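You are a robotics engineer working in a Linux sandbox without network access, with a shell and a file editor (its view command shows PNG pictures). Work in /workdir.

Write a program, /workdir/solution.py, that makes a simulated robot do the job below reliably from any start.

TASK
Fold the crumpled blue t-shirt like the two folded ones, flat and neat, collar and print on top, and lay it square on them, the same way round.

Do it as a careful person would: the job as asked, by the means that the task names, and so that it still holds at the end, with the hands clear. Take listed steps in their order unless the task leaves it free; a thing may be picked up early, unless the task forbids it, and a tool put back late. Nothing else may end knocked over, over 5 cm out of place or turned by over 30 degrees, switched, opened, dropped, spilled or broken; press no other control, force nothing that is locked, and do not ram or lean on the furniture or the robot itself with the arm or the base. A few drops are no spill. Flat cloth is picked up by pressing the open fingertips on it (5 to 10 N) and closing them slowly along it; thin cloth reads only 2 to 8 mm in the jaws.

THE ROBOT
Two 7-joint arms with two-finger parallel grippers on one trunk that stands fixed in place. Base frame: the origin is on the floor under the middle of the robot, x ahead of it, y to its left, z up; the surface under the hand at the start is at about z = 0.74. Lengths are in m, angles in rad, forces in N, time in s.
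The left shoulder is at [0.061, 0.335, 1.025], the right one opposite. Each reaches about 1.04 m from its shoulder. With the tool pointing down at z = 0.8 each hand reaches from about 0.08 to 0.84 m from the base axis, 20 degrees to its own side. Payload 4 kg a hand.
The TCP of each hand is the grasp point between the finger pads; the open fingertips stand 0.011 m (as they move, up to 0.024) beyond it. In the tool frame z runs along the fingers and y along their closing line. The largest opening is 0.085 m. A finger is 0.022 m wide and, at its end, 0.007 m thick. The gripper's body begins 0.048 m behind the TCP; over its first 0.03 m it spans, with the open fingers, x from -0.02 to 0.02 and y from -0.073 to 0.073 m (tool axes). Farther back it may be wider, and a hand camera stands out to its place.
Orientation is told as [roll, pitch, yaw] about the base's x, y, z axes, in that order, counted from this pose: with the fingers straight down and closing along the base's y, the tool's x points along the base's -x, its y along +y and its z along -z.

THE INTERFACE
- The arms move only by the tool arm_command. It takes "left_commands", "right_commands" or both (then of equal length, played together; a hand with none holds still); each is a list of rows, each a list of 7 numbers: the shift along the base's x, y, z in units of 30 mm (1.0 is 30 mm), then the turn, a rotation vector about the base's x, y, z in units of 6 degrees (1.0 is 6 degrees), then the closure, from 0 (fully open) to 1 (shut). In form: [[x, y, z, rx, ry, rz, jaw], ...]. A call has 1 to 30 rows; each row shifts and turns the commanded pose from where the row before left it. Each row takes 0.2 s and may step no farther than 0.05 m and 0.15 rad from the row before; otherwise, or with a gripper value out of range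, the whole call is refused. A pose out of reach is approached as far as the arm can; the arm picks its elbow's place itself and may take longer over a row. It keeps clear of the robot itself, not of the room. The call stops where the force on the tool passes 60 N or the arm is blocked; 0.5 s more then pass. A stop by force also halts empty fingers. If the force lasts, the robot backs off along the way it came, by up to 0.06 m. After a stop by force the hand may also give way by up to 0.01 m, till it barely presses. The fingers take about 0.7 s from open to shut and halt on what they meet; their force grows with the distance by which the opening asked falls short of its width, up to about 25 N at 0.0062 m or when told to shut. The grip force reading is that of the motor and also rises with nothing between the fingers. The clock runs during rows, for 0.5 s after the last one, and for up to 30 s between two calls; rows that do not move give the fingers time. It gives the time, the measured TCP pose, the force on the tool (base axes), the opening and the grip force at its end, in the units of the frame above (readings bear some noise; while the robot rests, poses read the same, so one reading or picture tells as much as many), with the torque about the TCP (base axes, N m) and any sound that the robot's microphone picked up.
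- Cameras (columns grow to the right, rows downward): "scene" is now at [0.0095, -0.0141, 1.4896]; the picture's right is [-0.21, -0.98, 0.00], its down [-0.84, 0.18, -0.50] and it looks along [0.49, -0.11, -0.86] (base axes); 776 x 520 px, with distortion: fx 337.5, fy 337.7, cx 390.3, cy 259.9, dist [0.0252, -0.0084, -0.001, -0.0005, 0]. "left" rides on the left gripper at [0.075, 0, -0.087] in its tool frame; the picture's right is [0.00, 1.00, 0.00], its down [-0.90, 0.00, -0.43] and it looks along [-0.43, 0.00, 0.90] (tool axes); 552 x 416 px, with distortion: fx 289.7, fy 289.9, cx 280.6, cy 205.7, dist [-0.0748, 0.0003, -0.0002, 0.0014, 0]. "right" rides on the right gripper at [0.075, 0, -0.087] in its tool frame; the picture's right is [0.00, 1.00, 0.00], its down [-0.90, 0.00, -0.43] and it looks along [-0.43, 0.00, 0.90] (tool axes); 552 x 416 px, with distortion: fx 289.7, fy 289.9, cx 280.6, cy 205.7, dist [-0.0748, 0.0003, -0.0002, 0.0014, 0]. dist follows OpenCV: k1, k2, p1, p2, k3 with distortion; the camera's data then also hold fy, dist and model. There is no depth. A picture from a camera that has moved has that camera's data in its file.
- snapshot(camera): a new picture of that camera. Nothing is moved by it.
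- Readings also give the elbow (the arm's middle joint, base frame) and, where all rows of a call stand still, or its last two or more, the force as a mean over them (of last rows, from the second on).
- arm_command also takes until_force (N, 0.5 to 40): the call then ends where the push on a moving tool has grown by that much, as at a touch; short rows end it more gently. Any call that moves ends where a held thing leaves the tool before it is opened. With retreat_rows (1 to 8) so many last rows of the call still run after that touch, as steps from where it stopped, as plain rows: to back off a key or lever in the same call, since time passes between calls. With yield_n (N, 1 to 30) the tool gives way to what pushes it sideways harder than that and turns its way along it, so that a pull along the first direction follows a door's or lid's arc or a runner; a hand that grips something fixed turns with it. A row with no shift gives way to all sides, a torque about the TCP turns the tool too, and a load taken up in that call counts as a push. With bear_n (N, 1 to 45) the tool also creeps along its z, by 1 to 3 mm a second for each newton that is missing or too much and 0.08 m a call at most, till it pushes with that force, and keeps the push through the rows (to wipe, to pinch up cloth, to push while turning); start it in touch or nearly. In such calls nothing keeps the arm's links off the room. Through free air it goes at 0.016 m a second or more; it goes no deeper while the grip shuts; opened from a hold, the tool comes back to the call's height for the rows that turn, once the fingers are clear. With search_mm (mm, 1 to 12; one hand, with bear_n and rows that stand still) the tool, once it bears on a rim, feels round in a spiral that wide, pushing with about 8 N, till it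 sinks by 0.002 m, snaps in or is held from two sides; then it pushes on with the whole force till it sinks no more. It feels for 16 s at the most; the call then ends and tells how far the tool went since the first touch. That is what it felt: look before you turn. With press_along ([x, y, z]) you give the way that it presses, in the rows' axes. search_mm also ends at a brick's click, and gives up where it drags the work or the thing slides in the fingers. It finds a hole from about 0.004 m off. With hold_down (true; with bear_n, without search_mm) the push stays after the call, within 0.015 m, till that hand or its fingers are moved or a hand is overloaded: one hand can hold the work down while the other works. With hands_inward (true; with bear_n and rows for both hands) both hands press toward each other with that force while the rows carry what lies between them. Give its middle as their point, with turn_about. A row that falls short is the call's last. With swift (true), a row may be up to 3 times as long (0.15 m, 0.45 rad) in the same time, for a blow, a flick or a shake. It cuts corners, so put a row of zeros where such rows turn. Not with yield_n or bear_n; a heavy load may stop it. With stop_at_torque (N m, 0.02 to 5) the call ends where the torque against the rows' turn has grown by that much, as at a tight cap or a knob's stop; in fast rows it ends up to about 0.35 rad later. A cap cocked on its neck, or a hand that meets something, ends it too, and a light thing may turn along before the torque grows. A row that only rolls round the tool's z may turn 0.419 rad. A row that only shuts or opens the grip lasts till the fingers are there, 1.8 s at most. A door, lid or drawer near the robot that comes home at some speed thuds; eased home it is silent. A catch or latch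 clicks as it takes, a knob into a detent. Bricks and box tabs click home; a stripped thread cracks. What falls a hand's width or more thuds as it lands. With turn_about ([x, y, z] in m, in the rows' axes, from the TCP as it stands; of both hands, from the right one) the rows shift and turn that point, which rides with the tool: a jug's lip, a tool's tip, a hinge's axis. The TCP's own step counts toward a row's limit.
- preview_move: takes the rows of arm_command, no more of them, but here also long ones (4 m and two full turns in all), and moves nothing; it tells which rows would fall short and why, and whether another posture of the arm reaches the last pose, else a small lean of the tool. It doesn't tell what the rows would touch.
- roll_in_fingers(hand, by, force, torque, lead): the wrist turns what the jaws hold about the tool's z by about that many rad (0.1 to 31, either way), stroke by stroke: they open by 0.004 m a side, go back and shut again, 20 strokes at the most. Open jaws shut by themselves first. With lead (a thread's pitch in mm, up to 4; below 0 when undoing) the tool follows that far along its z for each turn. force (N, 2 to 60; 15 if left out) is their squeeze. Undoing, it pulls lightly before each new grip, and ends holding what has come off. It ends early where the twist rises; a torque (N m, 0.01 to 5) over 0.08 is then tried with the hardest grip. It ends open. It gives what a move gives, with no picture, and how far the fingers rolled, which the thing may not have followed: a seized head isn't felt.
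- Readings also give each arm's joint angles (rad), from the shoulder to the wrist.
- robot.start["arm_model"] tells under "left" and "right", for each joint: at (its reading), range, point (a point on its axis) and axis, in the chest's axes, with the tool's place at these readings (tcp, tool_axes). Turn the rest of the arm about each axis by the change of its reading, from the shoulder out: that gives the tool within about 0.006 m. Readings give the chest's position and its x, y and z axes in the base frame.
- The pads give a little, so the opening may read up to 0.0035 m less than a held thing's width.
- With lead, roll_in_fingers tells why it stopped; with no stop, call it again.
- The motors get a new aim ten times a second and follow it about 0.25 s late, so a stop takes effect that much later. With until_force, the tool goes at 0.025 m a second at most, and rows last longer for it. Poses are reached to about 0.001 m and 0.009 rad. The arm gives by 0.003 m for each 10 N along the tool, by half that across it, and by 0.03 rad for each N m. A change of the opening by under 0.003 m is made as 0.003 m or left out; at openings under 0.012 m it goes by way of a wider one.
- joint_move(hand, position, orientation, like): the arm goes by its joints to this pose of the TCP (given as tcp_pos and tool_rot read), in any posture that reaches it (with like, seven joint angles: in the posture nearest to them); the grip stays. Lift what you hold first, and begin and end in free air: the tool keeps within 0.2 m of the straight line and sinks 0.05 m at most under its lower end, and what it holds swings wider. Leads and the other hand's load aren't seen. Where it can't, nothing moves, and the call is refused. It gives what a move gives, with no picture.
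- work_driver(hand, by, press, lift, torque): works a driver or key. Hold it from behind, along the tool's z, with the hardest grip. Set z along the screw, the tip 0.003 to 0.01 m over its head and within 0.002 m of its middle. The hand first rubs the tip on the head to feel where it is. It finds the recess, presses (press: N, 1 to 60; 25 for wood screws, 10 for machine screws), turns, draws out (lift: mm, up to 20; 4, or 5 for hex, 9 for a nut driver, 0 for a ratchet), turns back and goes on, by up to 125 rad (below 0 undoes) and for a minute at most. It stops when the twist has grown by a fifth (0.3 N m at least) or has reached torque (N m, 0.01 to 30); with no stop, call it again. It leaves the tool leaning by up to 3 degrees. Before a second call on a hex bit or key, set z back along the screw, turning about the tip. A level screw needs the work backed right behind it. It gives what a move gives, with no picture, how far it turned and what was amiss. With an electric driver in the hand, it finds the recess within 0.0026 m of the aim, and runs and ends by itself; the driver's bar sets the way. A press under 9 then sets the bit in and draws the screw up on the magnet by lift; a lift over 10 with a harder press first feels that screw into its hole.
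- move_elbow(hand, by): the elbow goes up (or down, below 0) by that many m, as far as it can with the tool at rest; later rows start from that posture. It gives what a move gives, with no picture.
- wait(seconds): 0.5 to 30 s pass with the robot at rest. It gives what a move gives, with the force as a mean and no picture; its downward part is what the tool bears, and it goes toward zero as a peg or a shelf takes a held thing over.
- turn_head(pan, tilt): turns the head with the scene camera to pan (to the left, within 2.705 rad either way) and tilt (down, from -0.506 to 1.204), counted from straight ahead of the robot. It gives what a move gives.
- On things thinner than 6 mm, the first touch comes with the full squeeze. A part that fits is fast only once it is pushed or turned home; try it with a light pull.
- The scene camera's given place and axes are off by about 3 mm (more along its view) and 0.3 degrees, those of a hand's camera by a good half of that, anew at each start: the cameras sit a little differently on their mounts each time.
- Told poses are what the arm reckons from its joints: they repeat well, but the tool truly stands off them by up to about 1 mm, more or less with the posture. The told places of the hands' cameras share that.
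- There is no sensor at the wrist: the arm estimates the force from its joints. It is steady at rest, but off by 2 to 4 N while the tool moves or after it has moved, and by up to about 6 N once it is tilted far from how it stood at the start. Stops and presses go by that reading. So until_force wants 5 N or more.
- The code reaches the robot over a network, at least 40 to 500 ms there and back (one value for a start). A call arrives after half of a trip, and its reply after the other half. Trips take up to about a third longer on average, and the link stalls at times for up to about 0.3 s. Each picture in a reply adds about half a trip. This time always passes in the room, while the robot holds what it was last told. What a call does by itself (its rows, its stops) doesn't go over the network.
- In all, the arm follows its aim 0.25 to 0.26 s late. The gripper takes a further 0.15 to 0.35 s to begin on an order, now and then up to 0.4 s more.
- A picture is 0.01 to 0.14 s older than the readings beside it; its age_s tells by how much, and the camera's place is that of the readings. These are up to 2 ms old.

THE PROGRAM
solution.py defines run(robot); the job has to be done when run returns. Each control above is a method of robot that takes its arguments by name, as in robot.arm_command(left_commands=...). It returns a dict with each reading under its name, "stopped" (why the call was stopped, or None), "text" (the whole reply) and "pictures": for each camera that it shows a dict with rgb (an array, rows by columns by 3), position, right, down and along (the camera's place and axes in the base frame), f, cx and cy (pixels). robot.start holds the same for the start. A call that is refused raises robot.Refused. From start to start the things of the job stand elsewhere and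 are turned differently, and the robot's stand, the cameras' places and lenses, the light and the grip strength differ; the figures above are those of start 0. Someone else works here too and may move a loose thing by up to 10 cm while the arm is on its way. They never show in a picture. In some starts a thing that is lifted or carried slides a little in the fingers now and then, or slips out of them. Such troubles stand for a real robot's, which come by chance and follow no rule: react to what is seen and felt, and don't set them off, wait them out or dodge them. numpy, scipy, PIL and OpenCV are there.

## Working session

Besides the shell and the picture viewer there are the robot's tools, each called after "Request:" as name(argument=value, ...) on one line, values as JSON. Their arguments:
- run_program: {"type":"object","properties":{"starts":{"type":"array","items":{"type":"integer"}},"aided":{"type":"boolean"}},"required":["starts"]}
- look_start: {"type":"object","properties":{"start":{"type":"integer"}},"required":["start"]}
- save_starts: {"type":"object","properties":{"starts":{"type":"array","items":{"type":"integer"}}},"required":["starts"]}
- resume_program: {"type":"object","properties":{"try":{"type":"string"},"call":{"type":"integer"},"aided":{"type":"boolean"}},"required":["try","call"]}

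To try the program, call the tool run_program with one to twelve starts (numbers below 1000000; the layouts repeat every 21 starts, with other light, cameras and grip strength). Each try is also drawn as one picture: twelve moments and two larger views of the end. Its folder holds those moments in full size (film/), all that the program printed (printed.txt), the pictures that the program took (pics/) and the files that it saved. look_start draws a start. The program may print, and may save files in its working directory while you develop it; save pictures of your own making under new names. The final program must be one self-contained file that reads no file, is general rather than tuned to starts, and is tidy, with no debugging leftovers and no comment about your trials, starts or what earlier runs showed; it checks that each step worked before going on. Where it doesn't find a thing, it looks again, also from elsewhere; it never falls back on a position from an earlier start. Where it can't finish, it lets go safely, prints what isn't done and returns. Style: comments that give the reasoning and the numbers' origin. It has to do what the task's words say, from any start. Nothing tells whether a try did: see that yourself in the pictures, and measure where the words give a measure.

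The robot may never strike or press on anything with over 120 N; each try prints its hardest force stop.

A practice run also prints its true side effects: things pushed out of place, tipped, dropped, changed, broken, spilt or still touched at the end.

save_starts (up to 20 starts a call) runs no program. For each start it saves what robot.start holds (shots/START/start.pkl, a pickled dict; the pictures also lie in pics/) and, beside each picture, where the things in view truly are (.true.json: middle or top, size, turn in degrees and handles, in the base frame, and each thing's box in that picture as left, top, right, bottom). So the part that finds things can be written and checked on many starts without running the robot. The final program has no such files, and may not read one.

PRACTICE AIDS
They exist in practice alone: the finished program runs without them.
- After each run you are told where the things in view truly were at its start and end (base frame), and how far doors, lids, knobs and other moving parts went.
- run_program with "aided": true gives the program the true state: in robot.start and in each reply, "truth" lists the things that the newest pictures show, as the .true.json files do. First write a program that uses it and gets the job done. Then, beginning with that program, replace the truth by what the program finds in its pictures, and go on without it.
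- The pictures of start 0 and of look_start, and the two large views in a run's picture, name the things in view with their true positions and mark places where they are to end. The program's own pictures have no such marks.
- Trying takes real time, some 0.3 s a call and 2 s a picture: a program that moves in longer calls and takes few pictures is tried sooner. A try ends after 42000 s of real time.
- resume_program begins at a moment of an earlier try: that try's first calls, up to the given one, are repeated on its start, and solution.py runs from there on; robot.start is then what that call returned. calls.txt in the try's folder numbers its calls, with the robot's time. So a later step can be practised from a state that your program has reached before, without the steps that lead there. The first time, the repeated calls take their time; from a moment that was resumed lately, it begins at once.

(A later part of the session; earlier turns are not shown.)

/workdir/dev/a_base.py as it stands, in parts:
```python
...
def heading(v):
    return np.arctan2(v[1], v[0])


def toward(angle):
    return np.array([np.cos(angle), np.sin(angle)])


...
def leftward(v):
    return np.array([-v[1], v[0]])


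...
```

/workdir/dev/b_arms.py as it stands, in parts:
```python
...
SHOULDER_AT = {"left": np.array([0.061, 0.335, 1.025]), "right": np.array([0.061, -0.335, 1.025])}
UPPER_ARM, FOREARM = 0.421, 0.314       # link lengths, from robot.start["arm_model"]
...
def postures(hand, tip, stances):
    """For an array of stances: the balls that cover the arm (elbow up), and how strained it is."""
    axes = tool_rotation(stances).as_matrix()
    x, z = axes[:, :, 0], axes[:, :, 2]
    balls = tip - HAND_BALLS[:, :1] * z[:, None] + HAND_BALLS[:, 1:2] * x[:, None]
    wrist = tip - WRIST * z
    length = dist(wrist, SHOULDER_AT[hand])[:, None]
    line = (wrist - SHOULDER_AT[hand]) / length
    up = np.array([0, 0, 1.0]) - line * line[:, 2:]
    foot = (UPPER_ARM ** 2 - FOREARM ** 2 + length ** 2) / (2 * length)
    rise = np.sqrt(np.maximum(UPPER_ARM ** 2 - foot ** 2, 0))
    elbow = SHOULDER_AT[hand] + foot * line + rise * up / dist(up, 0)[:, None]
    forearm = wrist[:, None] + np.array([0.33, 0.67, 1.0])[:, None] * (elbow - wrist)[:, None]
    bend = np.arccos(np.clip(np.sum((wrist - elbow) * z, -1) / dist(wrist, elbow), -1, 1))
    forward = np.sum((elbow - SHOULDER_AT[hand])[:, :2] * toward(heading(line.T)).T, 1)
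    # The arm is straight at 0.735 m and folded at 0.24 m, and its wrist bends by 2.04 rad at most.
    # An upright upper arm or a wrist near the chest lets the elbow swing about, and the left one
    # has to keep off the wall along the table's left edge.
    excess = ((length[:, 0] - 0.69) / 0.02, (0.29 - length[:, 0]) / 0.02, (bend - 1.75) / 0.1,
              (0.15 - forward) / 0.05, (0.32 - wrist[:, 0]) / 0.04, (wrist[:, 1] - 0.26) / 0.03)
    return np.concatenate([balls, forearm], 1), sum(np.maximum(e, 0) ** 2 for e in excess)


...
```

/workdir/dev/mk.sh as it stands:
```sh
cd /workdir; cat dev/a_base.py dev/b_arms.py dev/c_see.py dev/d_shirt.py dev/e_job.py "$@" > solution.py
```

```bash
cd /workdir; cat dev/e_job.py
```

```text
# ---------------------------------------------------------------- the job

PARK = {"left": np.array([0.66, 0.10, 1.04]), "right": np.array([0.66, -0.40, 1.02])}
PARK_STANCE = [0.35, 0, 0]
PARK_JOINTS = {"left": [0.5, 0.55, 0.1, 1.1, 0, 1.15, -0.4], "right": [-0.15, 0.45, 0, 1.35, 0, 1.0, 0.15]}
PINCH_GAP = 0.04
INSET = 0.015
MIDDLE_Y = -0.21


class Setback(Exception):
    """A step did not come out as it should."""


class Job:
    def __init__(self, robot):
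        self.robot, self.arms = robot, Arms(robot)
        self.pile = self.front = self.picture = self.view = None

    # ------------------------------------------------------------ looking

    def snapshot(self, camera="scene"):
        self.picture = self.robot.snapshot(camera=camera)["pictures"][camera]
        return self.picture

    def survey(self):
        for hand in ("right", "left"):
            self.arms.swing_to(hand, PARK[hand], PARK_STANCE, PARK_JOINTS[hand])
        self.robot.turn_head(pan=-0.2, tilt=0.85)
        self.pile = find_pile(self.snapshot())
        self.front = front_edge(self.picture, self.pile.origin[0])
        print("pile", self.pile.origin, np.degrees(self.pile.angle), "front", self.front)

    def look(self, fresh=True, height=0.005):
        if fresh:
            self.snapshot()
        self.view = View(self.picture, height)
        corners = self.pile.world(rectangle(FOLDED_LENGTH + 0.02, FOLDED_WIDTH + 0.03))
        box = np.vstack([corners, seen_on_table(self.picture, [above(c, PILE_HEIGHT) for c in corners])])
        hidden = region(cv2.convexHull(box.astype("f4"))[:, 0])
        parts = pieces(self.view.cloth & ~hidden & (GRID[..., 1] > -0.53), 0.004)
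        if not parts:
            raise Setback("the shirt is not in sight")
        return Outline(parts[0])

    # ------------------------------------------------------------ gripping

    def holding(self):
        return [h for h in HANDS if self.arms.pose[h][6] == 0 and self.arms.opening(h) > 0.0008]

    def play(self, hands=()):
        done = self.arms.run()
        if not done:
            raise Setback("a move was cut short")
        if not set(hands) <= set(self.holding()):
            raise Setback("the cloth is not in the fingers")

    def pinch(self, spots, facings, weight=0.8, drift=(0, 0), gap=PINCH_GAP, depth=0.002):
        arms = self.arms
        stances = choose_stances(arms.last(), {h: above(spots[h], 0) for h in spots}, facings, level=weight)

        def step(height, part=0.0, **how):
            arms.to({h: above(spots[h] + part * np.asarray(drift), height + 0.010 * np.sin(dist(stances[h][:2], 0)))
                     for h in spots}, stances=stances, **how)

        step(0.06, speed=0.6, opening=gap)
        step(0.011, rows=1)
        step(-depth, rows=1)
        step(-depth - 0.001, rows=1)
        for k, opening in enumerate(np.linspace(gap, 0.013, 4)[1:]):
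            step(-depth + 0.001 * (-1) ** k, k / 3, rows=1, opening=opening)
        step(-depth, 1, rows=1, opening=0.0)
        arms.by(spots, 0, rows=1)
        self.play(spots)

    def pinch_corners(self, corners):
        self.pinch({h: c.point + INSET * c.inward for h, c in corners.items()},
                   {h: heading(c.inward) for h, c in corners.items()})

    def pinch_line(self, ends, **how):
        """Pinches a ridge along the line between two points; gives the hand that has the first."""
        first = "left" if ends[0][1] > ends[1][1] else "right"
        self.pinch({first: ends[0], other(first): ends[1]}, dict.fromkeys(HANDS, heading(ends[1] - ends[0])), 6, **how)
        return first

    def let_go(self, hands, away=(0, 0), gap=PINCH_GAP):
        self.arms.by(hands, 0, rows=1, opening=gap)
        self.arms.by(hands, np.r_[away, 0.03], rows=1)
        self.arms.by(hands, np.r_[away, 0.06], rows=1)

    def put_down(self, hands):
        arms = self.arms
        if hands:
            arms.to({h: above(arms.tip(h), min(arms.tip(h)[2] - TABLE, 0.025)) for h in hands})
            self.let_go(hands)

    def park(self, hands=HANDS):
        self.arms.to({h: PARK[h] for h in hands}, 0.6, stances={h: PARK_STANCE for h in hands})

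    def span(self):
        return dist(self.arms.tip("left"), self.arms.tip("right"))

    def carry(self, middle, height, span, angle=np.pi / 2, **how):
        """Takes both hands to a level line of this heading (right to left); they turn with it."""
        turn = wrap(angle - heading(self.arms.tip("left") - self.arms.tip("right")))
        self.arms.to({h: above(middle + side * span / 2 * toward(angle), height) for h, side in zip(HANDS, (1, -1))},
                     turn=turn, **how)

    def clear(self):
        arms = self.arms
        held = self.holding()
        if held and max(arms.tip(h)[2] for h in held) > TABLE + 0.1:
            shift = np.array([self.front + 0.3, MIDDLE_Y]) - np.mean([arms.tip(h)[:2] for h in held], 0)
            arms.to({h: above(arms.tip(h)[:2] + shift, arms.tip(h)[2] - TABLE) for h in held})
        self.put_down(held)
        arms.by(HANDS, [0, 0, 0.05], opening=PINCH_GAP)
        self.park()
        arms.run()

    # ------------------------------------------------------------ spreading

    def take_ends(self, shirt):
        arms = self.arms
        tip = min(shirt.corners(widest=3), key=lambda c: c.angle)
        self.pinch({"right": tip.point + INSET * tip.inward}, {"right": 0.0})
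        x = max(self.front + 0.17, 0.48)
        arms.by(["right"], [0, 0, 0.1])
        arms.to({"right": (x, -0.03, TABLE + 0.51)}, 0.4, turn=-arms.last()["right"][5])
        arms.by(["right"], [0, -0.01, -0.01], rows=1)
        arms.to({"right": (x, -0.12, TABLE + 0.40)}, 0.4)
        arms.to({"right": (x, -0.41, TABLE + 0.16)}, 0.4)
        self.play(["right"])
        cloth = self.look().points
        end = cloth[np.argmax(cloth[:, 1])]
        inward = unit(cloth[dist(cloth, end) < 0.03].mean(0) - end)
        self.pinch({"left": end + INSET * inward}, {"left": 0.0})

    def stretch_and_lay(self):
        start = np.array([max(self.front + 0.05, 0.42), -0.2])
        self.carry(start, 0.42, min(self.span() + 0.01, 0.5), speed=0.35)
        self.play(HANDS)
        self.carry(start, 0.42, 0.54, speed=0.05)
        self.arms.run(until_force=5)
        span = self.span() - 0.015
        print("span", span)
        drop = np.clip(0.79 - span, 0.3, 0.42)
        self.carry(start + [0.01, 0], drop, span)
        self.carry(start + [drop + 0.03, 0], 0.04, span)
        self.play(HANDS)

    def open_up(self, shirt):
        self.take_ends(shirt)
        self.stretch_and_lay()
        for hand in HANDS:
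            if find_side(self.look()):
                break
            self.put_down([hand])
            self.play()
            self.pinch_corners({hand: min(self.look().corners(), key=lambda c: c.point[0])})
            self.stretch_and_lay()
        self.put_down(HANDS)
        self.play()

    def lay_by_side(self, shirt, hem, sleeve):
        hem_hand = "left" if hem.point[1] > sleeve.point[1] else "right"
        print_up = (self.view.yellow & shirt.mask).sum() > 100
        self.pinch_corners({hem_hand: hem, other(hem_hand): sleeve})
        left, right = (self.arms.tip(h)[:2] for h in HANDS)
        outward = np.sign(leftward(left - right) @ (shirt.centre - right))
        way = outward if print_up else -outward
        print("side lay", way, "yellow", (self.view.yellow & shirt.mask).sum(), "span", self.span())
        y = MIDDLE_Y + (0.015 if hem_hand == "left" else -0.015)
        near = np.clip(self.front - 0.02, 0.33, 0.44) if way < 0 else np.clip(self.front - 0.02, 0.31, 0.5)
        start, end = ((near, y), (near + 0.51, y))[::int(way)]
        span = np.clip(self.span(), 0.295, 0.31)
        self.arms.by(HANDS, [0, 0, 0.1])
        self.carry(start + np.array([0.04 * way, 0]), 0.33, span) if way > 0 else None
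        self.carry(start, 0.49, span)
        self.carry(start + np.array([0.01 * way, 0]), 0.47, span, rows=2)
        self.carry(end, 0.015, span)
        self.play(HANDS)
        self.let_go(HANDS)
        self.park()
        self.play()

    # ------------------------------------------------------------ folding

    def fold_line(self, frame, shirt):
        """The ends of the next side fold, by the nearest features: the hem's corner and the collar."""
        u, v = OUTLINE.T
        hem = frame.fitted(OUTLINE[(u < 0.1) & (v > 0.03)], shirt, turning=False)
        neck = frame.fitted(OUTLINE[(u > 0.3) & (v > -0.075) & (v < 0.11)], shirt, turning=False)
        ends = np.array([hem.world((0.013, FOLD_V)), neck.world((0.385, FOLD_V))])
        print("fold line", frame.local(ends).ravel())
        return ends

    def fold_first_side(self, frame, shirt):
        self.pinch_line(self.fold_line(frame, shirt))
        left, right = (self.arms.tip(h)[:2] for h in HANDS)
        way = np.sign(leftward(left - right) @ (shirt.centre - right))
        span = max(self.span() + 0.003, 0.365)
        y = MIDDLE_Y + 0.02 * np.sign(-frame.axes[0, 1])
        end = np.array([max(self.front + 0.045, 0.46) + (0.35 if way > 0 else 0), y])
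        self.arms.by(HANDS, [0, 0, 0.05])
        for back, height, speed in ((0.40, 0.36, 0.3), (0.385, 0.34, 0.07), (0.10, 0.06, 0.25), (0.04, 0.03, 0.2), (0, 0.012, 0.15)):
            self.carry(end - [way * back, 0], height, span, speed=speed, lean=(-0.6 * way, 0))
        self.play(HANDS)
        self.let_go(HANDS, (0.02 * way, 0), 0.03)
        self.park()
        self.play()

    def fold_second_side(self, frame, shirt):
        arms, cloth = self.arms, frame.local(shirt.points)
        ends = frame.local(self.fold_line(frame, shirt))
        edge = np.array([reach(cloth, 1, -1, u) for u in (0.03, 0.12, 0.2, 0.28, 0.36)])
        print("first fold edge", edge)
        ends[:, 1] = (ends[:, 1] + edge[[0, -1]] + FOLDED_WIDTH) / 2
        ends, inward = frame.world(ends), -frame.axes[1]
        hem_hand = self.pinch_line(ends, drift=0.016 * inward)
        home = {hem_hand: ends[0] + 0.02 * inward, other(hem_hand): ends[1] + 0.02 * inward}
        for hem, neck, speed in (((0.03, 0.04), (0.03, 0.05), 0.2), ((0.135, 0.11), (0.19, 0.178), 0.2), ((0.135, 0.108), (0.19, 0.176), 0.01),
                                 ((0.095, 0.055), (0.10, 0.065), 0.2), ((0.04, 0.032), (0.04, 0.034), 0.15), ((0, 0.012), (0, 0.016), 0.12)):
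            arms.to({h: above(home[h] + back * inward, height)
                     for h, (back, height) in ((hem_hand, hem), (other(hem_hand), neck))}, speed)
        self.play(HANDS)
        self.let_go(HANDS)
        self.park()
        self.play()

    def halve_and_stack(self, frame, shirt):
        arms, cloth = self.arms, frame.local(shirt.points)
        self.pile = pile = find_pile(self.picture, dist(GRID, self.pile.origin) < 0.15) or self.pile
        sides = np.array([[reach(cloth, 1, s, u) for u in (0.03, 0.12, 0.2, 0.28, 0.36)] for s in (1, -1)])
        print("strip", sides.ravel(), cloth[:, 0].min(), cloth[:, 0].max())
        u = cloth[:, 0].max() - FOLDED_LENGTH
        left = frame.side * frame.axes[1]
        ends = sorted(frame.world([(u, sides[0, 2] - 0.018), (u, sides[1, 2] + 0.018)]), key=lambda p: -p @ left)
        self.pinch(dict(zip(HANDS, ends)), dict.fromkeys(HANDS, frame.angle + np.pi / 2), 4, gap=0.045, depth=0.001)
        span, middle = self.span(), np.mean(ends, 0)
        self.carry(middle, 0.27, span, frame.angle + np.pi / 2, speed=0.2)
        final = pile.angle + np.pi / 2
        turn = wrap(pile.angle - frame.angle)
        start = pile.world((FOLDED_LENGTH / 2 + 0.02, 0))
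        for part in (0.33, 0.67, 1):
            self.carry(middle + part * (start - middle), 0.29, span, final - (1 - part) * turn, speed=0.25, lean=0.5 * part * pile.axes[0])
            if part < 1: self.play(HANDS)
        self.play(HANDS)
        self.snapshot()
        for u, height, lean, speed in ((FOLDED_LENGTH - 0.01, 0.2, 0.6, 0.12), (0.05, 0.04, 0.7, 0.15), (0.018, 0.016, 0.7, 0.1)):
            self.carry(pile.world((u - FOLDED_LENGTH / 2, 0)), PILE_HEIGHT + height, span, final, speed=speed, lean=lean * pile.axes[0])
        self.play(HANDS)
        self.snapshot()
        self.let_go(HANDS, -0.03 * pile.axes[0], 0.03)
        self.park()
        self.play()
        self.snapshot()
        self.peek(pile.origin)

    def peek(self, at):
        self.arms.to({"left": above(at - [0.1, 0.03], 0.28)}, 0.6, stances={"left": [0.44, 0, 0]}, opening=0.07)
        self.arms.run()
        self.robot.snapshot(camera="left")

    def work(self):
        self.survey()
        shirt, lays = self.look(fresh=False), 0
        for _ in range(8):
            try:
                frame, folded = find_body(self.view, shirt)
                side = find_side(shirt)
                if folded == 2:
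                    return self.halve_and_stack(frame, shirt)
                if frame:
                    (self.fold_first_side, self.fold_second_side)[folded](frame, shirt)
                elif side and lays < 3:
                    lays += 1
                    self.lay_by_side(shirt, *side)
                else:
                    lays = 0
                    self.open_up(shirt)
            except Setback as trouble:
                print("Setback:", trouble)
                self.clear()
            shirt = self.look()


def run(robot):
    Job(robot).work()
```

```bash
cd /workdir; cat dev/c_see.py dev/d_shirt.py
```

```text
# ---------------------------------------------------------------- seeing

# Pictures are resampled into a view from above. A cell is about a pixel of the scene camera.
CELL, FAR_X, LEFT_Y = 0.002, 1.25, 0.52
GRID = np.stack(np.meshgrid(np.arange(FAR_X, 0.10, -CELL), np.arange(LEFT_Y, -0.56, -CELL), indexing="ij"), -1)


def project(picture, points):
    """Pixel columns and rows of points in the base frame, with OpenCV's lens distortion."""
    ray = points - np.asarray(picture["position"])
    depth = np.maximum(ray @ np.asarray(picture["along"]), 1e-3)
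    x, y = ray @ np.asarray(picture["right"]) / depth, ray @ np.asarray(picture["down"]) / depth
    k1, k2, p1, p2, k3 = picture["dist"]
    r2 = x * x + y * y
    gain = 1 + r2 * (k1 + r2 * (k2 + r2 * k3))
    column = (x * gain + 2 * p1 * x * y + p2 * (r2 + 2 * x * x)) * picture["f"] + picture["cx"]
    row = (y * gain + p1 * (r2 + 2 * y * y) + 2 * p2 * x * y) * picture["fy"] + picture["cy"]
    return np.where(r2 < 3, column, -1e4), np.where(r2 < 3, row, -1e4)


def top_view(picture, height):
    """The picture as seen from above, true to scale for what lies at this height over the table."""
    column, row = project(picture, np.dstack([GRID, np.full(GRID.shape[:2], TABLE + height)]))
    return cv2.remap(picture["rgb"], column.astype("f4"), row.astype("f4"), cv2.INTER_LINEAR)


def disc(radius):
    size = 2 * int(round(radius / CELL)) + 1
    return cv2.getStructuringElement(cv2.MORPH_ELLIPSE, (size, size))


def morph(mask, operation, radius):
    return cv2.morphologyEx(mask.astype("u1"), operation, disc(radius)) > 0


def cells(points):
    """Column and row in the top view."""
    points = np.asarray(points)
    return np.stack([LEFT_Y - points[..., 1], FAR_X - points[..., 0]], -1) / CELL


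def region(polygon):
    mask = np.zeros(GRID.shape[:2], "u1")
    return cv2.fillPoly(mask, [np.round(cells(polygon) * 16).astype("i4")], 1, shift=4) > 0


class View:
    """Masks of the cloth and of its print in a top view."""

    def __init__(self, picture, height):
        self.rgb = top_view(picture, height)
        smooth = cv2.GaussianBlur(self.rgb.astype("f4"), (0, 0), 0.7) + 3
        # Blue over red cancels light and shade; taking off the table's value cancels the colour cast.
        blueness = np.log(smooth[..., 2] / smooth[..., 0])
        near_cloth = morph(blueness > 0.5, cv2.MORPH_DILATE, 0.04) & ~morph(blueness > 0.2, cv2.MORPH_DILATE, 0.01)
        near_cloth &= self.rgb.any(-1)
        if near_cloth.any():
            blueness -= np.median(blueness[near_cloth])
        # The cloth is about 1.2 bluer than the table; a pixel half on each reads 0.45.
        self.blue = morph((blueness > 0.45) & (smooth[..., 2] > 1.08 * smooth[..., 1]), cv2.MORPH_OPEN, CELL)
        within = morph(self.blue, cv2.MORPH_CLOSE, 0.04)
        self.yellow = morph(self.blue, cv2.MORPH_DILATE, 0.02) & (blueness < -0.25) & (GRID[..., 1] > -0.47)
        whitish = morph(within & (blueness > 0.15), cv2.MORPH_OPEN, 2 * CELL)
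        lettered = within & morph(self.yellow, cv2.MORPH_DILATE, 0.01)
        self.cloth = ndi.binary_fill_holes(morph(self.blue | self.yellow | lettered | whitish, cv2.MORPH_CLOSE, 2 * CELL))
        self.grey = smooth.mean(-1)
        self.red = smooth[..., 0]


def pieces(mask, least):
    """The connected parts of a mask with at least this area, the largest first."""
    labels, _ = ndi.label(mask)
    sizes = np.bincount(labels.ravel())[1:] * CELL ** 2
    return [labels == i + 1 for i in np.argsort(-sizes) if sizes[i] >= least]


Corner = collections.namedtuple("Corner", "point inward angle index")


class Outline:
    """The outline of a mask, counter-clockwise, with its corners."""

    def __init__(self, mask):
        self.mask, self.points = mask, GRID[mask]
        self.centre, self.area = self.points.mean(0), mask.sum() * CELL ** 2
        contours = cv2.findContours(mask.astype("u1"), cv2.RETR_EXTERNAL, cv2.CHAIN_APPROX_NONE)[0]
        column, row = max(contours, key=len)[:, 0].T
        edge = ndi.gaussian_filter1d(GRID[row, column], 1.0, axis=0, mode="wrap")
        if cv2.contourArea(edge.astype("f4"), True) < 0:
            edge = edge[::-1]
        self.edge = resample(np.vstack([edge, edge[:1]]), CELL)
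        self.tree = cKDTree(self.edge)

    def corners(self, arm=0.026, widest=2.4):
        """(point, inward direction, angle) wherever the outline is sharpest, over arms this long."""
        k = int(arm / CELL)
        back, ahead = (np.roll(self.edge, shift, 0) - self.edge for shift in (k, -k))
        angle = (heading(back.T) - heading(ahead.T)) % (2 * np.pi)
        sharpest = (angle <= ndi.minimum_filter1d(angle, 2 * k - 1, mode="wrap")) & (angle < widest)
        return [Corner(self.edge[i], toward(heading(ahead[i]) + angle[i] / 2), angle[i], i)
                for i in np.nonzero(sharpest)[0]]

    def gap(self, points):
        return self.tree.query(points)[0]


def front_edge(picture, before):
    """The table's front edge: the first long step from bright to dark, coming from x = before."""
    grey = np.log(cv2.GaussianBlur(top_view(picture, 0).astype("f4").mean(2), (0, 0), 1) + 8)
    step = np.median((grey[:-4] - grey[4:])[:, np.abs(GRID[0, :, 1]) < 0.3], axis=1)
    x = GRID[2:-2, 0, 0]
    found = np.nonzero((x < before) & (step > 0.15))[0]
    return x[found[0] + np.argmax(step[found[0]:found[0] + 4])] if len(found) else None


# ---------------------------------------------------------------- the shirt and the pile

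# The flat shirt's outline, measured in pictures: u from the hem to the collar, v from its middle line.
HEM, ARMPIT, CUFF, SLEEVE, SHOULDER, COLLAR, NAPE = np.array(
    [(0, 0.15), (0.24, 0.157), (0.232, 0.195), (0.312, 0.246), (0.382, 0.133), (0.43, 0.053), (0.416, 0)])
HALF_OUTLINE = np.array([(0, 0), HEM, ARMPIT, CUFF, SLEEVE, SHOULDER, (0.416, 0.066), COLLAR, NAPE])
OUTLINE = np.vstack([resample(HALF_OUTLINE, 0.006), resample(HALF_OUTLINE[::-1] * [1, -1], 0.006)])
# A folded shirt of the pile, measured likewise. Its print is a wheel with a line of text below it.
FOLDED_LENGTH, FOLDED_WIDTH, PILE_HEIGHT = 0.225, 0.186, 0.041
WHEEL_RADIUS, WHEEL_U, WHEEL_BELOW_MIDDLE = 0.044, 0.283, 0.034
TEXT_BELOW_WHEEL, TEXT_SIZE = 0.065, (0.024, 0.132)
FOLD_V = FOLDED_WIDTH / 2


class Frame:
    """Coordinates on the table: u along a heading, v to its left (or to its right, with side -1)."""

    def __init__(self, origin, angle, side=1):
        self.origin, self.angle, self.side = np.asarray(origin, float), angle, side
        self.axes = np.array([toward(angle), side * leftward(toward(angle))])

    def world(self, points):
        return self.origin + np.asarray(points) @ self.axes

    def local(self, points):
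        return (np.asarray(points)[..., :2] - self.origin) @ self.axes.T

    def fitted(self, model, outline, turning=True):
        """This frame, shifted and turned till the model's points lie on the outline."""
        frame = self
        for limit in np.linspace(0.04, 0.008, 25):
            points = frame.world(model)
            gap, index = outline.tree.query(points)
            weight = 1 / (1 + (gap / limit) ** 2)[:, None] ** 2
            targets = outline.edge[index]
            start, end = ((weight * p).sum(0) / weight.sum() for p in (points, targets))
            spread = (weight * (points - start)).T @ (targets - end)
            turn = np.arctan2(spread[0, 1] - spread[1, 0], np.trace(spread)) if turning else 0.0
            frame = Frame(Frame(end, turn).world(frame.origin - start), frame.angle + turn, frame.side)
        return frame


def rectangle(length, width, centre=(0, 0)):
    return centre + np.array([(-1, -1), (1, -1), (1, 1), (-1, 1)]) * [length / 2, width / 2]


def find_side(outline):
    """The hem corner and the sleeve tip of a side of the shirt that lies free, or None.

    From the one to the other the outline runs straight to the notch of the armpit and then round
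    the cuff. These lengths and angles are compared with those of a side that lies loosely, each in
    units of how much it varies there. Of two good sides the one nearer to the robot is taken.
    """
    def depth(part, way):
        return way * (part - part[0]) @ leftward(unit(part[-1] - part[0]))

    sides = []
    for hem, sleeve in itertools.permutations(outline.corners(widest=2.3), 2):
        for way in (1, -1):
            steps = way * (sleeve.index - hem.index) % len(outline.edge)
            if not 0.28 < steps * CELL < 0.46:
                continue
            path = outline.edge[(hem.index + way * np.arange(steps + 1)) % len(outline.edge)]
            notch = int(np.clip(np.argmax(depth(path, way)), 5, steps - 5))
            seen, usual, spread = np.array([
                (dist(hem.point, sleeve.point), 0.30, 0.025),
                (notch * CELL, 0.22, 0.025),                            # side seam
                (np.abs(depth(path[:notch], way)).max(), 0.004, 0.008),  # its bow
                (depth(path, way)[notch], 0.06, 0.015),                 # depth of the armpit
                ((steps - notch) * CELL, 0.128, 0.02),                  # round the cuff
                (-depth(path[notch:], way).min(), 0.018, 0.01),         # the cuff's corner
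                (hem.angle, 1.8, 0.25),
                (sleeve.angle, 1.9, 0.25)]).T
            error = np.sum(((seen - usual) / spread) ** 2)
            if error < 16:      # twice the number of measures
                sides.append((error + 30 * path[:, 0].mean(), hem, sleeve))
    return min(sides, key=lambda side: side[0])[1:] if sides else None


def find_print(view, within=True):
    """The frame of a print whose wheel lies in this mask: from its hub toward the collar; or None."""
    ground = cv2.medianBlur(np.clip(view.red, 1, 255).astype("u1"), 31)
    light = (np.clip(view.red / ground - 1, 0, 2) / 2 + ~view.blue) * view.cloth
    size = int(0.06 / CELL)
    off_rim = np.abs(CELL * np.hypot(*np.mgrid[-size:size + 1, -size:size + 1]) - WHEEL_RADIUS)
    rim, beside = off_rim < 0.003, np.abs(off_rim - 0.009) < 0.002
    score = cv2.filter2D(light.astype("f4"), -1, (rim / rim.sum() - beside / beside.sum()).astype("f4"))
    score *= within
    peak = (score > 0.9 * score.max()) & (dist(GRID, GRID.reshape(-1, 2)[score.argmax()]) < 0.01)
    if score.max() < 0.5:       # a whole rim scores over 1
        return None
    wheel = GRID[peak].mean(0)
    letters = GRID[view.yellow & (dist(GRID, wheel) < 0.11)]
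    if len(letters) < 60:       # the whole line covers about 400 cells
        return None

    def on_line(angle):
        u, v = (2 * (Frame(wheel, angle).local(letters) + [TEXT_BELOW_WHEEL, 0]) / TEXT_SIZE).T
        return np.sum(np.exp(-u ** 2 - v ** 8))

    angle = max(heading(wheel - letters.mean(0)) + np.arange(-0.4, 0.4, 0.005), key=on_line)
    return Frame(wheel, angle)


def find_pile(picture, within=True):
    """The frame of the pile, from its middle toward its collar, or None."""
    badge = find_print(View(picture, PILE_HEIGHT), within)
    return badge and Frame(badge.world((WHEEL_BELOW_MIDDLE, 0)), badge.angle)


def reach(points, axis, sign, at):
    """How far these points go along +-u or +-v, within 0.015 m of a value of the other coordinate."""
    return sign * np.max(sign * points[np.abs(points[:, 1 - axis] - at) < 0.015, axis], initial=-1)


def find_body(view, outline):
    """The frame of a shirt that lies smooth and print up, and how many sides are folded under.

    Its v points to the side to be folded next. (None, None) for a shirt that lies in any other way.
    """
    badge = find_print(view, outline.mask)
    if badge is None:
        return None, None
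    frame = Frame(badge.world((-WHEEL_U, 0)), badge.angle)
    v = frame.local(outline.edge)[:, 1]
    folded = [side for side in (1, -1) if np.max(side * v) < SHOULDER[1]]
    side = -folded[0] if len(folded) == 1 else -np.sign(frame.axes[1, 0])
    u, v = OUTLINE.T
    # Of a shirt that is not yet folded only the part that is pinched next has to lie well.
    model = (OUTLINE[(v > -0.06) & (v < 0.16)], np.c_[u, np.maximum(v, -FOLD_V)][v < 0.16],
             np.c_[u, np.clip(v, -FOLD_V, FOLD_V)])[len(folded)]
    frame = Frame(frame.origin, frame.angle, side).fitted(model, outline)
    gaps = outline.gap(frame.world(model))
    print("body", len(folded), frame.origin, round(np.degrees(frame.angle), 1), "gaps", np.percentile(gaps, [50, 90, 100]),
          "wheel", frame.local(badge.origin), round(np.degrees(wrap(badge.angle - frame.angle)), 1), "area", round(outline.area, 4))
    if gaps.max() > 0.025 or (not folded and outline.area < 0.11):
        return None, None
    return frame, len(folded)


def seen_on_table(picture, points):
    """Where points in the air appear in a top view of the table."""
    eye, points = np.asarray(picture["position"]), np.asarray(points)
    return (eye + (points - eye) * (eye[2] - TABLE) / (eye[2] - points[..., 2:]))[..., :2]
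```

```bash
cd /workdir; cat dev/z_debug.py dev/y_air.py dev/fake.py dev/kin.py
```

```text
import os, sys, time
class Spy:
    def __init__(s, robot):
        s.r = robot; s.start = robot.start; s.Refused = robot.Refused; s.n = 0; s.t0 = time.time()
    def __getattr__(s, name):
        f = getattr(s.r, name)
        def call(**kw):
            fr = sys._getframe(1); names = []
            while fr and len(names) < 4: names.append(fr.f_code.co_name); fr = fr.f_back
            r = f(**kw); s.n += 1; s.last = r
            rows = max([len(kw.get(h + '_commands', [])) for h in HANDS])
            print(f"#{s.n} [{time.time()-s.t0:.0f}s t={r.get('time_s')}] {name} {'<'.join(n for n in names if n not in ('run','<module>'))} {rows or ''} {r.get('stopped') or ''}")
            if name in ('arm_command', 'joint_move', 'wait'):
                for h in HANDS:
                    if name == 'arm_command' and h + '_commands' not in kw: continue
                    R = Rotation.from_euler('xyz', r[h + '_tool_rot']) * TOOL_DOWN; x, y, z = R.as_matrix().T
                    print('    ', h[0], (r[h + '_tcp_pos'] + TIP * z).round(4), f'face {np.arctan2(y[0], -y[1]):.2f} z {z[0]:.2f},{z[1]:.2f}', 'F', r[h + '_wrist_force'], 'o', r[h + '_opening'], r[h + '_grasp_force'], 'elb', np.round(r[h + '_elbow'], 2))
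                for l in r['text'].split('\n'):
                    if 'reach' in l or 'sound' in l or 'left the' in l or 'short' in l: print('     !!', l[:300])
            if name == 'snapshot':
                for t in r.get('truth', []) or []:
                    if t.get('name') == 'blue t-shirt': print('     T', t.get('own_corners'), t.get('neck'), t.get('lies_open'), t.get('top_z'))
            return r
        return call
try: START = int(os.getcwd().split('start')[-1].split('_')[0])
except Exception: START = 0
_run = run
def run(robot):
    np.set_printoptions(suppress=True, precision=3, linewidth=200)
    try: _run(Spy(robot))
    finally: print('\n'.join([' ' * 150] * 40))

def run(robot):
    """Rehearsal in the air with an imagined shirt."""
    global TABLE
    job = Job(robot); job.survey()
    TABLE += float(os.environ.get("UP", 0.075))
    job.holding = lambda: list(HANDS)
    job.snapshot = lambda: None
    job.peek = lambda at: None
    job.view = job.view or View(job.picture, 0)
    u, v = OUTLINE.T
    def make(frame, lo, hi): return Outline(region(frame.world(np.c_[u, np.clip(v, lo, hi)])))
    def attempt(name, f, *a):
        print('=====', name)
        try: f(*a)
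        except Setback as e:
            print('SETBACK', e); job.arms.by(HANDS, [0, 0, 0.05], opening=0.04); job.park(); job.arms.run()
    for sgn in (1, -1):
        ang = -sgn * np.pi / 2
        x = np.clip(job.front - 0.02, 0.33, 0.44) + 0.2
        fr = Frame((x + 0.08, MIDDLE_Y + sgn * 0.2), ang - sgn * 0.3, -sgn)
        sh = make(fr, -1, 1)
        if sgn > 0:
            job.view.yellow[:] = True
            attempt('side', job.lay_by_side, sh, *find_side(sh))
        fr = Frame((x - 0.04, MIDDLE_Y + sgn * 0.23), ang + sgn * 0.3, -sgn)
        attempt('first', job.fold_first_side, fr, make(fr, -1, 1))
        fr = Frame((max(job.front + 0.045, 0.46) - 0.018 + FOLD_V, MIDDLE_Y + sgn * 0.22), ang, sgn)
        attempt('second', job.fold_second_side, fr, make(fr, -FOLD_V, 1))
        attempt('stack', job.halve_and_stack, fr, make(fr, -FOLD_V, FOLD_V))
"""Dry run: a kinematic stand-in that replays saved pictures, to catch coding errors. usage: fake.py start pic1 pic2 ..."""
import sys,pickle,glob,numpy as np,copy; sys.path.insert(0,'dev'); sys.path.insert(0,'.')
from u import loadpic
from scipy.spatial.transform import Rotation as R
from kin import Arm,DOWN
import os
P,K=(3,0.2) if os.environ.get('M','3')=='3' else (1,0.03)
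class Refused(Exception): pass
class Fake:
    Refused=Refused
    def __init__(s,k,pics):
        s.start=pickle.load(open(f'shots/{k}/start.pkl','rb')); s.s={a:b for a,b in s.start.items() if a!='pictures'}; s.s['text']=''; s.s['stopped']=None; s.pics=pics
        s.arm={h:Arm(s.start['arm_model'][h]) for h in ('left','right')}
    def arm_command(s,**kw):
        for h in ('left','right'):
            rows=kw.get(h+'_commands')
            if rows is None: continue
            assert 1<=len(rows)<=30
            a=s.arm[h]; half=np.diff(a.rng)[:,0]/2; mid=a.rng.mean(1); log=[]
            for r in rows:
                lim=3 if kw.get('swift') else 1
                assert np.linalg.norm(r[:3])*0.03<=0.05*lim and np.linalg.norm(r[3:6])*np.radians(6)<=0.15*lim,r
                for _ in range(2):
                    s.s[h+'_tcp_pos']=np.array(s.s[h+'_tcp_pos'])+np.array(r[:3])*0.015
                    rr=R.from_rotvec(np.array(r[3:6])*np.radians(3))*R.from_euler('xyz',s.s[h+'_tool_rot']); s.s[h+'_tool_rot']=rr.as_euler('xyz')
                    a.q=a.solve(a.q,s.s[h+'_tcp_pos'],rr.as_matrix()@DOWN,k=K,ref=lambda q:-np.sign(q-mid)*np.abs((q-mid)/half)**P/half*9,n=4)
                    x,_,_,pts=a.fk(a.q); log.append((pts[3,1],abs(a.q[1]),np.linalg.norm(x-s.s[h+'_tcp_pos']),np.max((np.abs(a.q-mid)/half)[[0,1,2,4,5,6]]),pts[3,0]))
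                s.s[h+'_elbow']=pts[3]; s.s[h+'_joint angles']=list(a.q)
                if os.environ.get('V')==h: print('        ',np.round(a.q,2),'w',np.round(pts[5],2),'e',np.round(pts[3],2))
                s.s[h+'_opening']=max(0.003,0.085*(1-r[6]))
            n=len(rows); log=np.array(log); w=[]
            if h=='left' and log[:,0].max()>0.33: w.append(f'elbow y {log[:,0].max():.2f}')
            if log[:,1].min()<0.2: w.append(f'j2 {log[:,1].min():.2f}')
            if log[:,2].max()>0.004: w.append(f'short {log[:,2].max():.3f} row {log[:,2].argmax()//2}')
            if log[:,3].max()>0.85: w.append(f'limit {log[:,3].max():.2f}')
            if log[:,4].min()<0.08: w.append(f'elbow x {log[:,4].min():.2f}')
            if w: print('     WARN',h,*w)
        s.s['time_s']=round(s.s['time_s']+0.2*n+1,1)
        return dict(s.s)
    def joint_move(s,hand,position,orientation,like=None):
        s.s[hand+'_tcp_pos']=np.array(position); s.s[hand+'_tool_rot']=orientation; a=s.arm[hand]; a.q=a.solve(np.array(like,float),np.array(position),R.from_euler('xyz',orientation).as_matrix()@DOWN,n=40); print('q',a.q); return dict(s.s)
    def turn_head(s,**k): return dict(s.s)
    def wait(s,**k): return dict(s.s)
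    def snapshot(s,camera):
        f=s.pics.pop(0) if len(s.pics)>1 else s.pics[0]
        return dict(s.s,pictures={camera:loadpic(f[:-4])})
import solution
solution.run(Fake(int(sys.argv[1]),sys.argv[2:]))
import numpy as np, pickle
from scipy.spatial.transform import Rotation as R
DOWN=np.diag([-1.,1,-1])
def rot(a,t):
    K=np.array([[0,-a[2],a[1]],[a[2],0,-a[0]],[-a[1],a[0],0]]); return np.eye(3)+np.sin(t)*K+(1-np.cos(t))*K@K
class Arm:
    def __init__(s,m):
        s.at=np.array(m['at']); s.P=np.array(m['point'])+[0,0,1.025]; s.A=np.array(m['axis']); s.A/=np.linalg.norm(s.A,axis=1)[:,None]
        s.tcp=np.array(m['tcp'])+[0,0,1.025]; s.T=np.array(m['tool_axes']).T; s.rng=np.array(m['range']); s.q=s.at.copy()
    def fk(s,q):
        Rm=np.eye(3); t=np.zeros(3); P=[];A=[]
        for i in range(7):
            p=Rm@s.P[i]+t; a=Rm@s.A[i]; P.append(p); A.append(a)
            r=rot(a,q[i]-s.at[i]); Rm=r@Rm; t=r@(t-p)+p
        x=Rm@s.tcp+t; P=np.array(P); A=np.array(A)
        return x,Rm@s.T,np.vstack([np.cross(A,x-P).T,A.T]),P
    def solve(s,q,x,T,W=np.ones(7),k=0,ref=None,n=6):
        q=q.copy()
        for i in range(n):
            p,Tm,J,_=s.fk(q); e=np.r_[x-p,R.from_matrix(T@Tm.T).as_rotvec()]
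            Ji=(J*W).T@np.linalg.inv((J*W)@J.T+1e-5*np.eye(6))
            dq=Ji@e
            if k and i<1: dq+=(np.eye(7)-Ji@J)@(k*(ref(q) if callable(ref) else ref-q))
            dq*=min(1,0.3/max(np.abs(dq).max(),1e-9))
            q=np.clip(q+dq,s.rng[:,0],s.rng[:,1])
            if np.abs(e).max()<2e-4 and i: break
        return q
```

```bash
cd /workdir; python3 - <<'E'
import re
p='dev/b_arms.py'; s=open(p).read()
old=s[s.index("    bend = np.arccos(np.clip(np.sum((wrist - elbow)"):s.index("    return np.concatenate([balls, forearm], 1)")]
new='''    along, outward = (wrist - elbow) / FOREARM, toward(heading(line.T))
    bend = np.arccos(np.clip(np.sum(along * z, -1), -1, 1))
    droop = np.sum(np.cross(along, z)[:, :2] * leftward(outward).T, 1)
    forward = np.sum((elbow - SHOULDER_AT[hand])[:, :2] * outward.T, 1)
    # The arm is straight at 0.735 m and folded at 0.24 m, and its wrist bends by 2.04 rad at most.
    # A wrist that bends upward has to flip over. An upright upper arm or a wrist near the chest
    # lets the elbow swing about, and the left one has to keep off the wall at the table's left edge.
    excess = ((length[:, 0] - 0.69) / 0.02, (0.29 - length[:, 0]) / 0.02, (bend - 1.75) / 0.1, (0.25 - droop) / 0.1,
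              (0.16 - forward) / 0.04, (0.32 - wrist[:, 0]) / 0.04, (wrist[:, 1] - 0.26) / 0.03)
'''
s=s.replace(old,new); open(p,'w').write(s)
E
sh dev/mk.sh dev/y_air.py dev/z_debug.py
for k in 18 10 19 12 5 0; do f=$(ls runs/*_start$k/pics/*scene.png 2>/dev/null | head -1); echo "=== $k $f"; done; ls runs; ls shots/18/pics
```

```text
=== 18 runs/008_start18/pics/000_scene.png
=== 10 runs/005_start10/pics/000_scene.png
=== 19 runs/008_start19/pics/000_scene.png
=== 12 runs/008_start12/pics/000_scene.png
=== 5 runs/003_start5/pics/000_scene.png
=== 0 runs/002_start0/pics/000_scene.png
002_start0
003_start0
003_start2
003_start3
003_start5
004_start0
004_start4
005_start0
005_start1
005_start10
005_start11
005_start2
005_start3
005_start4
005_start5
005_start6
005_start7
005_start8
005_start9
006_start1
006_start2
006_start4
006_start5
007_start0
007_start10
007_start4
007_start5
008_start12
008_start18
008_start19
008_start5
000_left.json
000_left.png
000_left.true.json
000_right.json
000_right.png
000_right.true.json
000_scene.json
000_scene.png
000_scene.true.json
```

```bash
cd /workdir; ls runs/008_start18/pics runs/008_start5/pics; for k in 18 19 12 5; do f=$(ls runs/008_start$k/pics/*scene.png | tail -1); echo "=== $k $f"; UP=0 python3 dev/fake.py $k $f | grep -v '^ *$' | grep -E 'WARN|=====|SETB|Error|pile' | cut -c1-150; done
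```

```text
runs/008_start18/pics:
000_left.json
000_left.png
000_right.json
000_right.png
000_scene.json
000_scene.png
006_scene.json
006_scene.png

runs/008_start5/pics:
000_left.json
000_left.png
000_right.json
000_right.png
000_scene.json
000_scene.png
006_scene.json
006_scene.png
=== 18 runs/008_start18/pics/006_scene.png
pile [0.396 0.212] 25.312412178086273 front 0.19199999999999906
===== side
===== first
===== second
===== stack
     WARN left j2 0.07
===== first
===== second
===== stack
     WARN left elbow y 0.34
     WARN left elbow y 0.34 j2 0.07
=== 19 runs/008_start19/pics/006_scene.png
pile [0.625 0.205] -29.019096092160265 front 0.39399999999999924
===== side
===== first
===== second
===== stack
===== first
===== second
===== stack
     WARN left elbow y 0.34
     WARN left elbow y 0.36
     WARN right elbow x 0.02
     WARN left elbow y 0.38
     WARN right limit 0.89 elbow x -0.02
=== 12 runs/008_start12/pics/006_scene.png
pile [0.493 0.257] 2.300839528384242 front 0.2479999999999991
===== side
===== first
===== second
===== stack
     WARN left j2 0.07
===== first
===== second
===== stack
     WARN left elbow y 0.34 j2 0.06
=== 5 runs/008_start5/pics/006_scene.png
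pile [0.683 0.245] 6.89634329355491 front 0.49599999999999933
===== side
===== first
===== second
===== stack
===== first
===== second
===== stack
```

```bash
cd /workdir; k=18; f=runs/008_start$k/pics/006_scene.png; V=left UP=0 python3 dev/fake.py $k $f | grep -v '^ *$' | awk '/===== stack/{n++} n==1' | awk '/===== first/{exit} {print}' | cut -c1-170
```

```text
===== stack
strip [ 0.093  0.093  0.093  0.093  0.093 -0.093 -0.093 -0.093 -0.093 -0.093] 4.383946022340274e-16 0.4300000000000008
         [ 0.63  0.66  0.21  1.1  -0.04  1.11 -0.22] w [0.55 0.04 1.3 ] e [0.27 0.18 1.36]
         [ 0.66  0.79  0.12  1.03 -0.04  1.07 -0.08] w [ 0.56 -0.01  1.24] e [0.3  0.15 1.32]
         [ 0.69  0.94  0.03  0.91 -0.03  1.05  0.08] w [ 0.56 -0.07  1.19] e [0.33 0.12 1.27]
         [ 0.72  1.13 -0.04  0.71 -0.02  1.08  0.26] w [ 0.57 -0.13  1.13] e [0.35 0.08 1.21]
         [ 0.72  1.18 -0.04  0.75 -0.03  0.98  0.27] w [ 0.57 -0.13  1.08] e [0.36 0.08 1.19]
         [ 0.72  1.19 -0.04  0.75 -0.03  0.96  0.27] w [ 0.57 -0.13  1.07] e [0.36 0.08 1.18]
         [ 0.72  1.19 -0.03  0.75 -0.04  0.96  0.27] w [ 0.57 -0.13  1.06] e [0.36 0.07 1.18]
         [ 0.73  1.19 -0.03  0.75 -0.04  0.96  0.27] w [ 0.57 -0.13  1.07] e [0.36 0.07 1.18]
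         [ 0.73  1.19 -0.03  0.76 -0.04  0.96  0.28] w [ 0.57 -0.13  1.06] e [0.36 0.07 1.18]
         [ 0.73  1.19 -0.02  0.75 -0.05  0.96  0.28] w [ 0.57 -0.13  1.07] e [0.36 0.07 1.18]
         [ 0.73  1.19 -0.02  0.75 -0.05  0.96  0.28] w [ 0.57 -0.13  1.07] e [0.36 0.07 1.18]
         [ 0.73  1.19 -0.02  0.75 -0.05  0.96  0.28] w [ 0.57 -0.13  1.07] e [0.36 0.07 1.18]
#14 [3s t=40.0] arm_command play<pinch<halve_and_stack 12 
     l [ 0.61  -0.195  0.741] face -0.99 z 0.13,-0.20 F [0.0, 0.0, 0.0] o 0.003 0.0 elb [0.36 0.07 1.18]
     r [ 0.46  -0.195  0.741] face -0.48 z 0.21,-0.11 F [0.0, 0.0, 0.0] o 0.003 0.1 elb [ 0.27 -0.17  1.35]
         [ 0.7   1.13 -0.05  0.79 -0.07  0.96  0.31] w [ 0.57 -0.11  1.1 ] e [0.35 0.09 1.2 ]
         [ 0.67  1.08 -0.07  0.82 -0.1   0.97  0.33] w [ 0.57 -0.1   1.13] e [0.35 0.1  1.23]
         [ 0.64  1.03 -0.1   0.84 -0.12  0.98  0.36] w [ 0.57 -0.09  1.15] e [0.35 0.12 1.24]
         [ 0.61  0.98 -0.13  0.84 -0.14  1.01  0.38] w [ 0.58 -0.07  1.18] e [0.35 0.13 1.26]
         [ 0.58  0.94 -0.16  0.83 -0.17  1.03  0.39] w [ 0.58 -0.06  1.21] e [0.35 0.15 1.27]
         [ 0.56  0.91 -0.19  0.82 -0.19  1.07  0.41] w [ 0.58 -0.04  1.24] e [0.34 0.16 1.28]
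         [ 0.53  0.88 -0.22  0.79 -0.21  1.1   0.41] w [ 0.58 -0.03  1.27] e [0.34 0.17 1.29]
         [ 0.5   0.86 -0.24  0.75 -0.23  1.14  0.42] w [ 0.58 -0.02  1.29] e [0.34 0.18 1.3 ]
         [ 0.49  0.82 -0.21  0.79 -0.21  1.2   0.31] w [ 0.58 -0.    1.31] e [0.33 0.19 1.31]
         [ 0.49  0.78 -0.17  0.82 -0.19  1.25  0.21] w [0.58 0.01 1.32] e [0.32 0.2  1.32]
         [ 0.48  0.75 -0.14  0.84 -0.17  1.3   0.1 ] w [0.57 0.02 1.33] e [0.31 0.2  1.33]
         [ 0.48  0.71 -0.11  0.87 -0.14  1.34  0.01] w [0.57 0.03 1.34] e [0.31 0.21 1.34]
         [ 0.48  0.68 -0.07  0.89 -0.11  1.38 -0.09] w [0.56 0.05 1.35] e [0.3  0.21 1.35]
         [ 0.48  0.66 -0.04  0.92 -0.08  1.42 -0.18] w [0.56 0.06 1.36] e [0.29 0.22 1.36]
#15 [4s t=43.8] arm_command play<halve_and_stack<attempt 14 
     l [0.588 0.004 1.03 ] face -0.33 z 0.08,-0.16 F [0.0, 0.0, 0.0] o 0.003 0.0 elb [0.29 0.22 1.36]
     r [ 0.469 -0.088  1.03 ] face 0.18 z -0.08,0.24 F [0.0, 0.0, 0.0] o 0.003 0.1 elb [ 0.22 -0.31  1.41]
         [ 0.46  0.6  -0.02  1.   -0.07  1.4  -0.26] w [0.55 0.08 1.36] e [0.28 0.23 1.37]
         [ 0.44  0.56  0.    1.08 -0.07  1.38 -0.33] w [0.54 0.1  1.36] e [0.26 0.24 1.38]
         [ 0.42  0.51  0.03  1.15 -0.06  1.37 -0.41] w [0.54 0.12 1.36] e [0.25 0.25 1.39]
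         [ 0.41  0.47  0.06  1.22 -0.05  1.36 -0.48] w [0.53 0.14 1.36] e [0.24 0.26 1.4 ]
         [ 0.39  0.43  0.09  1.28 -0.04  1.35 -0.55] w [0.52 0.17 1.36] e [0.23 0.27 1.41]
         [ 0.38  0.4   0.12  1.34 -0.03  1.33 -0.63] w [0.51 0.19 1.36] e [0.21 0.27 1.41]
#16 [4s t=46.0] arm_command play<halve_and_stack<attempt 6 
     l [0.538 0.189 1.03 ] face 0.36 z 0.08,-0.00 F [0.0, 0.0, 0.0] o 0.003 0.0 elb [0.21 0.27 1.41]
     r [0.505 0.042 1.03 ] face 0.87 z 0.16,0.24 F [0.0, 0.0, 0.0] o 0.003 0.1 elb [ 0.24 -0.26  1.4 ]
         [ 0.38  0.39  0.15  1.35 -0.01  1.37 -0.71] w [0.51 0.2  1.36] e [0.21 0.28 1.41]
         [ 0.38  0.38  0.19  1.36  0.01  1.39 -0.79] w [0.51 0.21 1.36] e [0.21 0.28 1.42]
         [ 0.38  0.38  0.23  1.38  0.04  1.42 -0.87] w [0.51 0.22 1.36] e [0.21 0.28 1.42]
         [ 0.39  0.37  0.27  1.4   0.06  1.44 -0.95] w [0.51 0.23 1.36] e [0.2  0.28 1.42]
         [ 0.4   0.37  0.32  1.41  0.08  1.45 -1.02] w [0.51 0.25 1.36] e [0.2  0.28 1.42]
         [ 0.41  0.37  0.38  1.43  0.1   1.46 -1.1 ] w [0.51 0.26 1.35] e [0.2  0.27 1.42]
#17 [4s t=48.2] arm_command play<halve_and_stack<attempt 6 
     l [0.483 0.336 1.03 ] face 1.04 z -0.08,0.24 F [0.0, 0.0, 0.0] o 0.003 0.0 elb [0.2  0.27 1.42]
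     r [0.548 0.2   1.03 ] face 1.48 z 0.15,0.66 F [0.0, 0.0, 0.0] o 0.003 0.1 elb [ 0.33 -0.27  1.35]
         [ 0.42  0.37  0.39  1.47  0.07  1.44 -1.08] w [0.51 0.26 1.34] e [0.21 0.27 1.42]
         [ 0.41  0.38  0.4   1.51  0.04  1.41 -1.06] w [0.51 0.27 1.32] e [0.21 0.27 1.41]
         [ 0.41  0.4   0.4   1.55  0.01  1.39 -1.05] w [0.51 0.27 1.31] e [0.21 0.27 1.41]
         [ 0.44  0.37  0.4   1.65  0.01  1.31 -1.08] w [0.49 0.26 1.29] e [0.2  0.27 1.42]
         [ 0.48  0.35  0.4   1.74  0.01  1.24 -1.12] w [0.47 0.25 1.27] e [0.19 0.27 1.42]
         [ 0.51  0.34  0.4   1.83  0.01  1.16 -1.15] w [0.45 0.25 1.25] e [0.19 0.27 1.42]
         [ 0.55  0.32  0.4   1.91  0.02  1.08 -1.19] w [0.43 0.24 1.24] e [0.18 0.26 1.42]
         [ 0.58  0.32  0.4   1.99  0.01  1.   -1.23] w [0.41 0.23 1.22] e [0.18 0.26 1.42]
         [ 0.62  0.32  0.39  2.06  0.01  0.92 -1.27] w [0.39 0.22 1.2 ] e [0.17 0.26 1.42]
         [ 0.66  0.32  0.39  2.14  0.01  0.84 -1.31] w [0.37 0.22 1.18] e [0.17 0.25 1.42]
         [ 0.69  0.34  0.38  2.21  0.    0.76 -1.35] w [0.35 0.21 1.17] e [0.17 0.24 1.42]
         [ 0.73  0.36  0.37  2.27 -0.01  0.67 -1.39] w [0.33 0.2  1.15] e [0.17 0.23 1.42]
         [ 0.67  0.36  0.33  2.3  -0.09  0.64 -1.3 ] w [0.33 0.21 1.14] e [0.18 0.24 1.42]
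         [ 0.59  0.37  0.29  2.32 -0.16  0.61 -1.2 ] w [0.33 0.23 1.14] e [0.19 0.25 1.42]
         [ 0.5   0.39  0.23  2.34 -0.24  0.58 -1.09] w [0.33 0.24 1.13] e [0.2  0.26 1.41]
#18 [4s t=52.2] arm_command play<halve_and_stack<attempt 15 
     l [0.278 0.239 0.797] face 1.02 z -0.16,0.00 F [0.0, 0.0, 0.0] o 0.003 0.0 elb [0.2  0.26 1.41]
     r [0.342 0.103 0.797] face 1.53 z 0.00,0.39 F [0.0, 0.0, 0.0] o 0.003 0.1 elb [ 0.29 -0.21  1.35]
         [ 0.49  0.39  0.22  2.34 -0.23  0.58 -1.1 ] w [0.33 0.24 1.13] e [0.2  0.26 1.41]
         [ 0.59  0.27  0.23  2.37 -0.19  0.67 -1.23] w [0.3  0.23 1.16] e [0.16 0.27 1.43]
         [ 0.69  0.07  0.21  2.32 -0.11  0.9  -1.42] w [0.28 0.21 1.22] e [0.09 0.32 1.44]
         [ 0.65  0.12  0.19  2.14 -0.07  0.96 -1.27] w [0.32 0.19 1.25] e [0.1  0.3  1.44]
         [ 0.62  0.18  0.18  1.95 -0.03  1.   -1.11] w [0.37 0.18 1.27] e [0.13 0.29 1.44]
         [ 0.59  0.26  0.17  1.77 -0.    1.04 -0.94] w [0.41 0.16 1.3 ] e [0.15 0.27 1.43]
         [ 0.56  0.34  0.15  1.57  0.03  1.07 -0.77] w [0.46 0.14 1.32] e [0.18 0.26 1.42]
         [ 0.53  0.44  0.13  1.35  0.06  1.11 -0.61] w [0.5  0.12 1.34] e [0.22 0.24 1.4 ]
         [ 0.5   0.56  0.11  1.1   0.09  1.16 -0.44] w [0.55 0.1  1.35] e [0.26 0.23 1.38]
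     WARN left j2 0.07
#19 [4s t=55.0] arm_command play<halve_and_stack<attempt 9 
     l [0.66 0.1  1.04] face 0.00 z 0.34,-0.00 F [0.0, 0.0, 0.0] o 0.029999984999999996 0.0 elb [0.26 0.23 1.38]
     r [ 0.66 -0.4   1.02] face -0.00 z 0.34,-0.00 F [0.0, 0.0, 0.0] o 0.029999984999999996 0.1 elb [ 0.24 -0.37  1.4 ]
```

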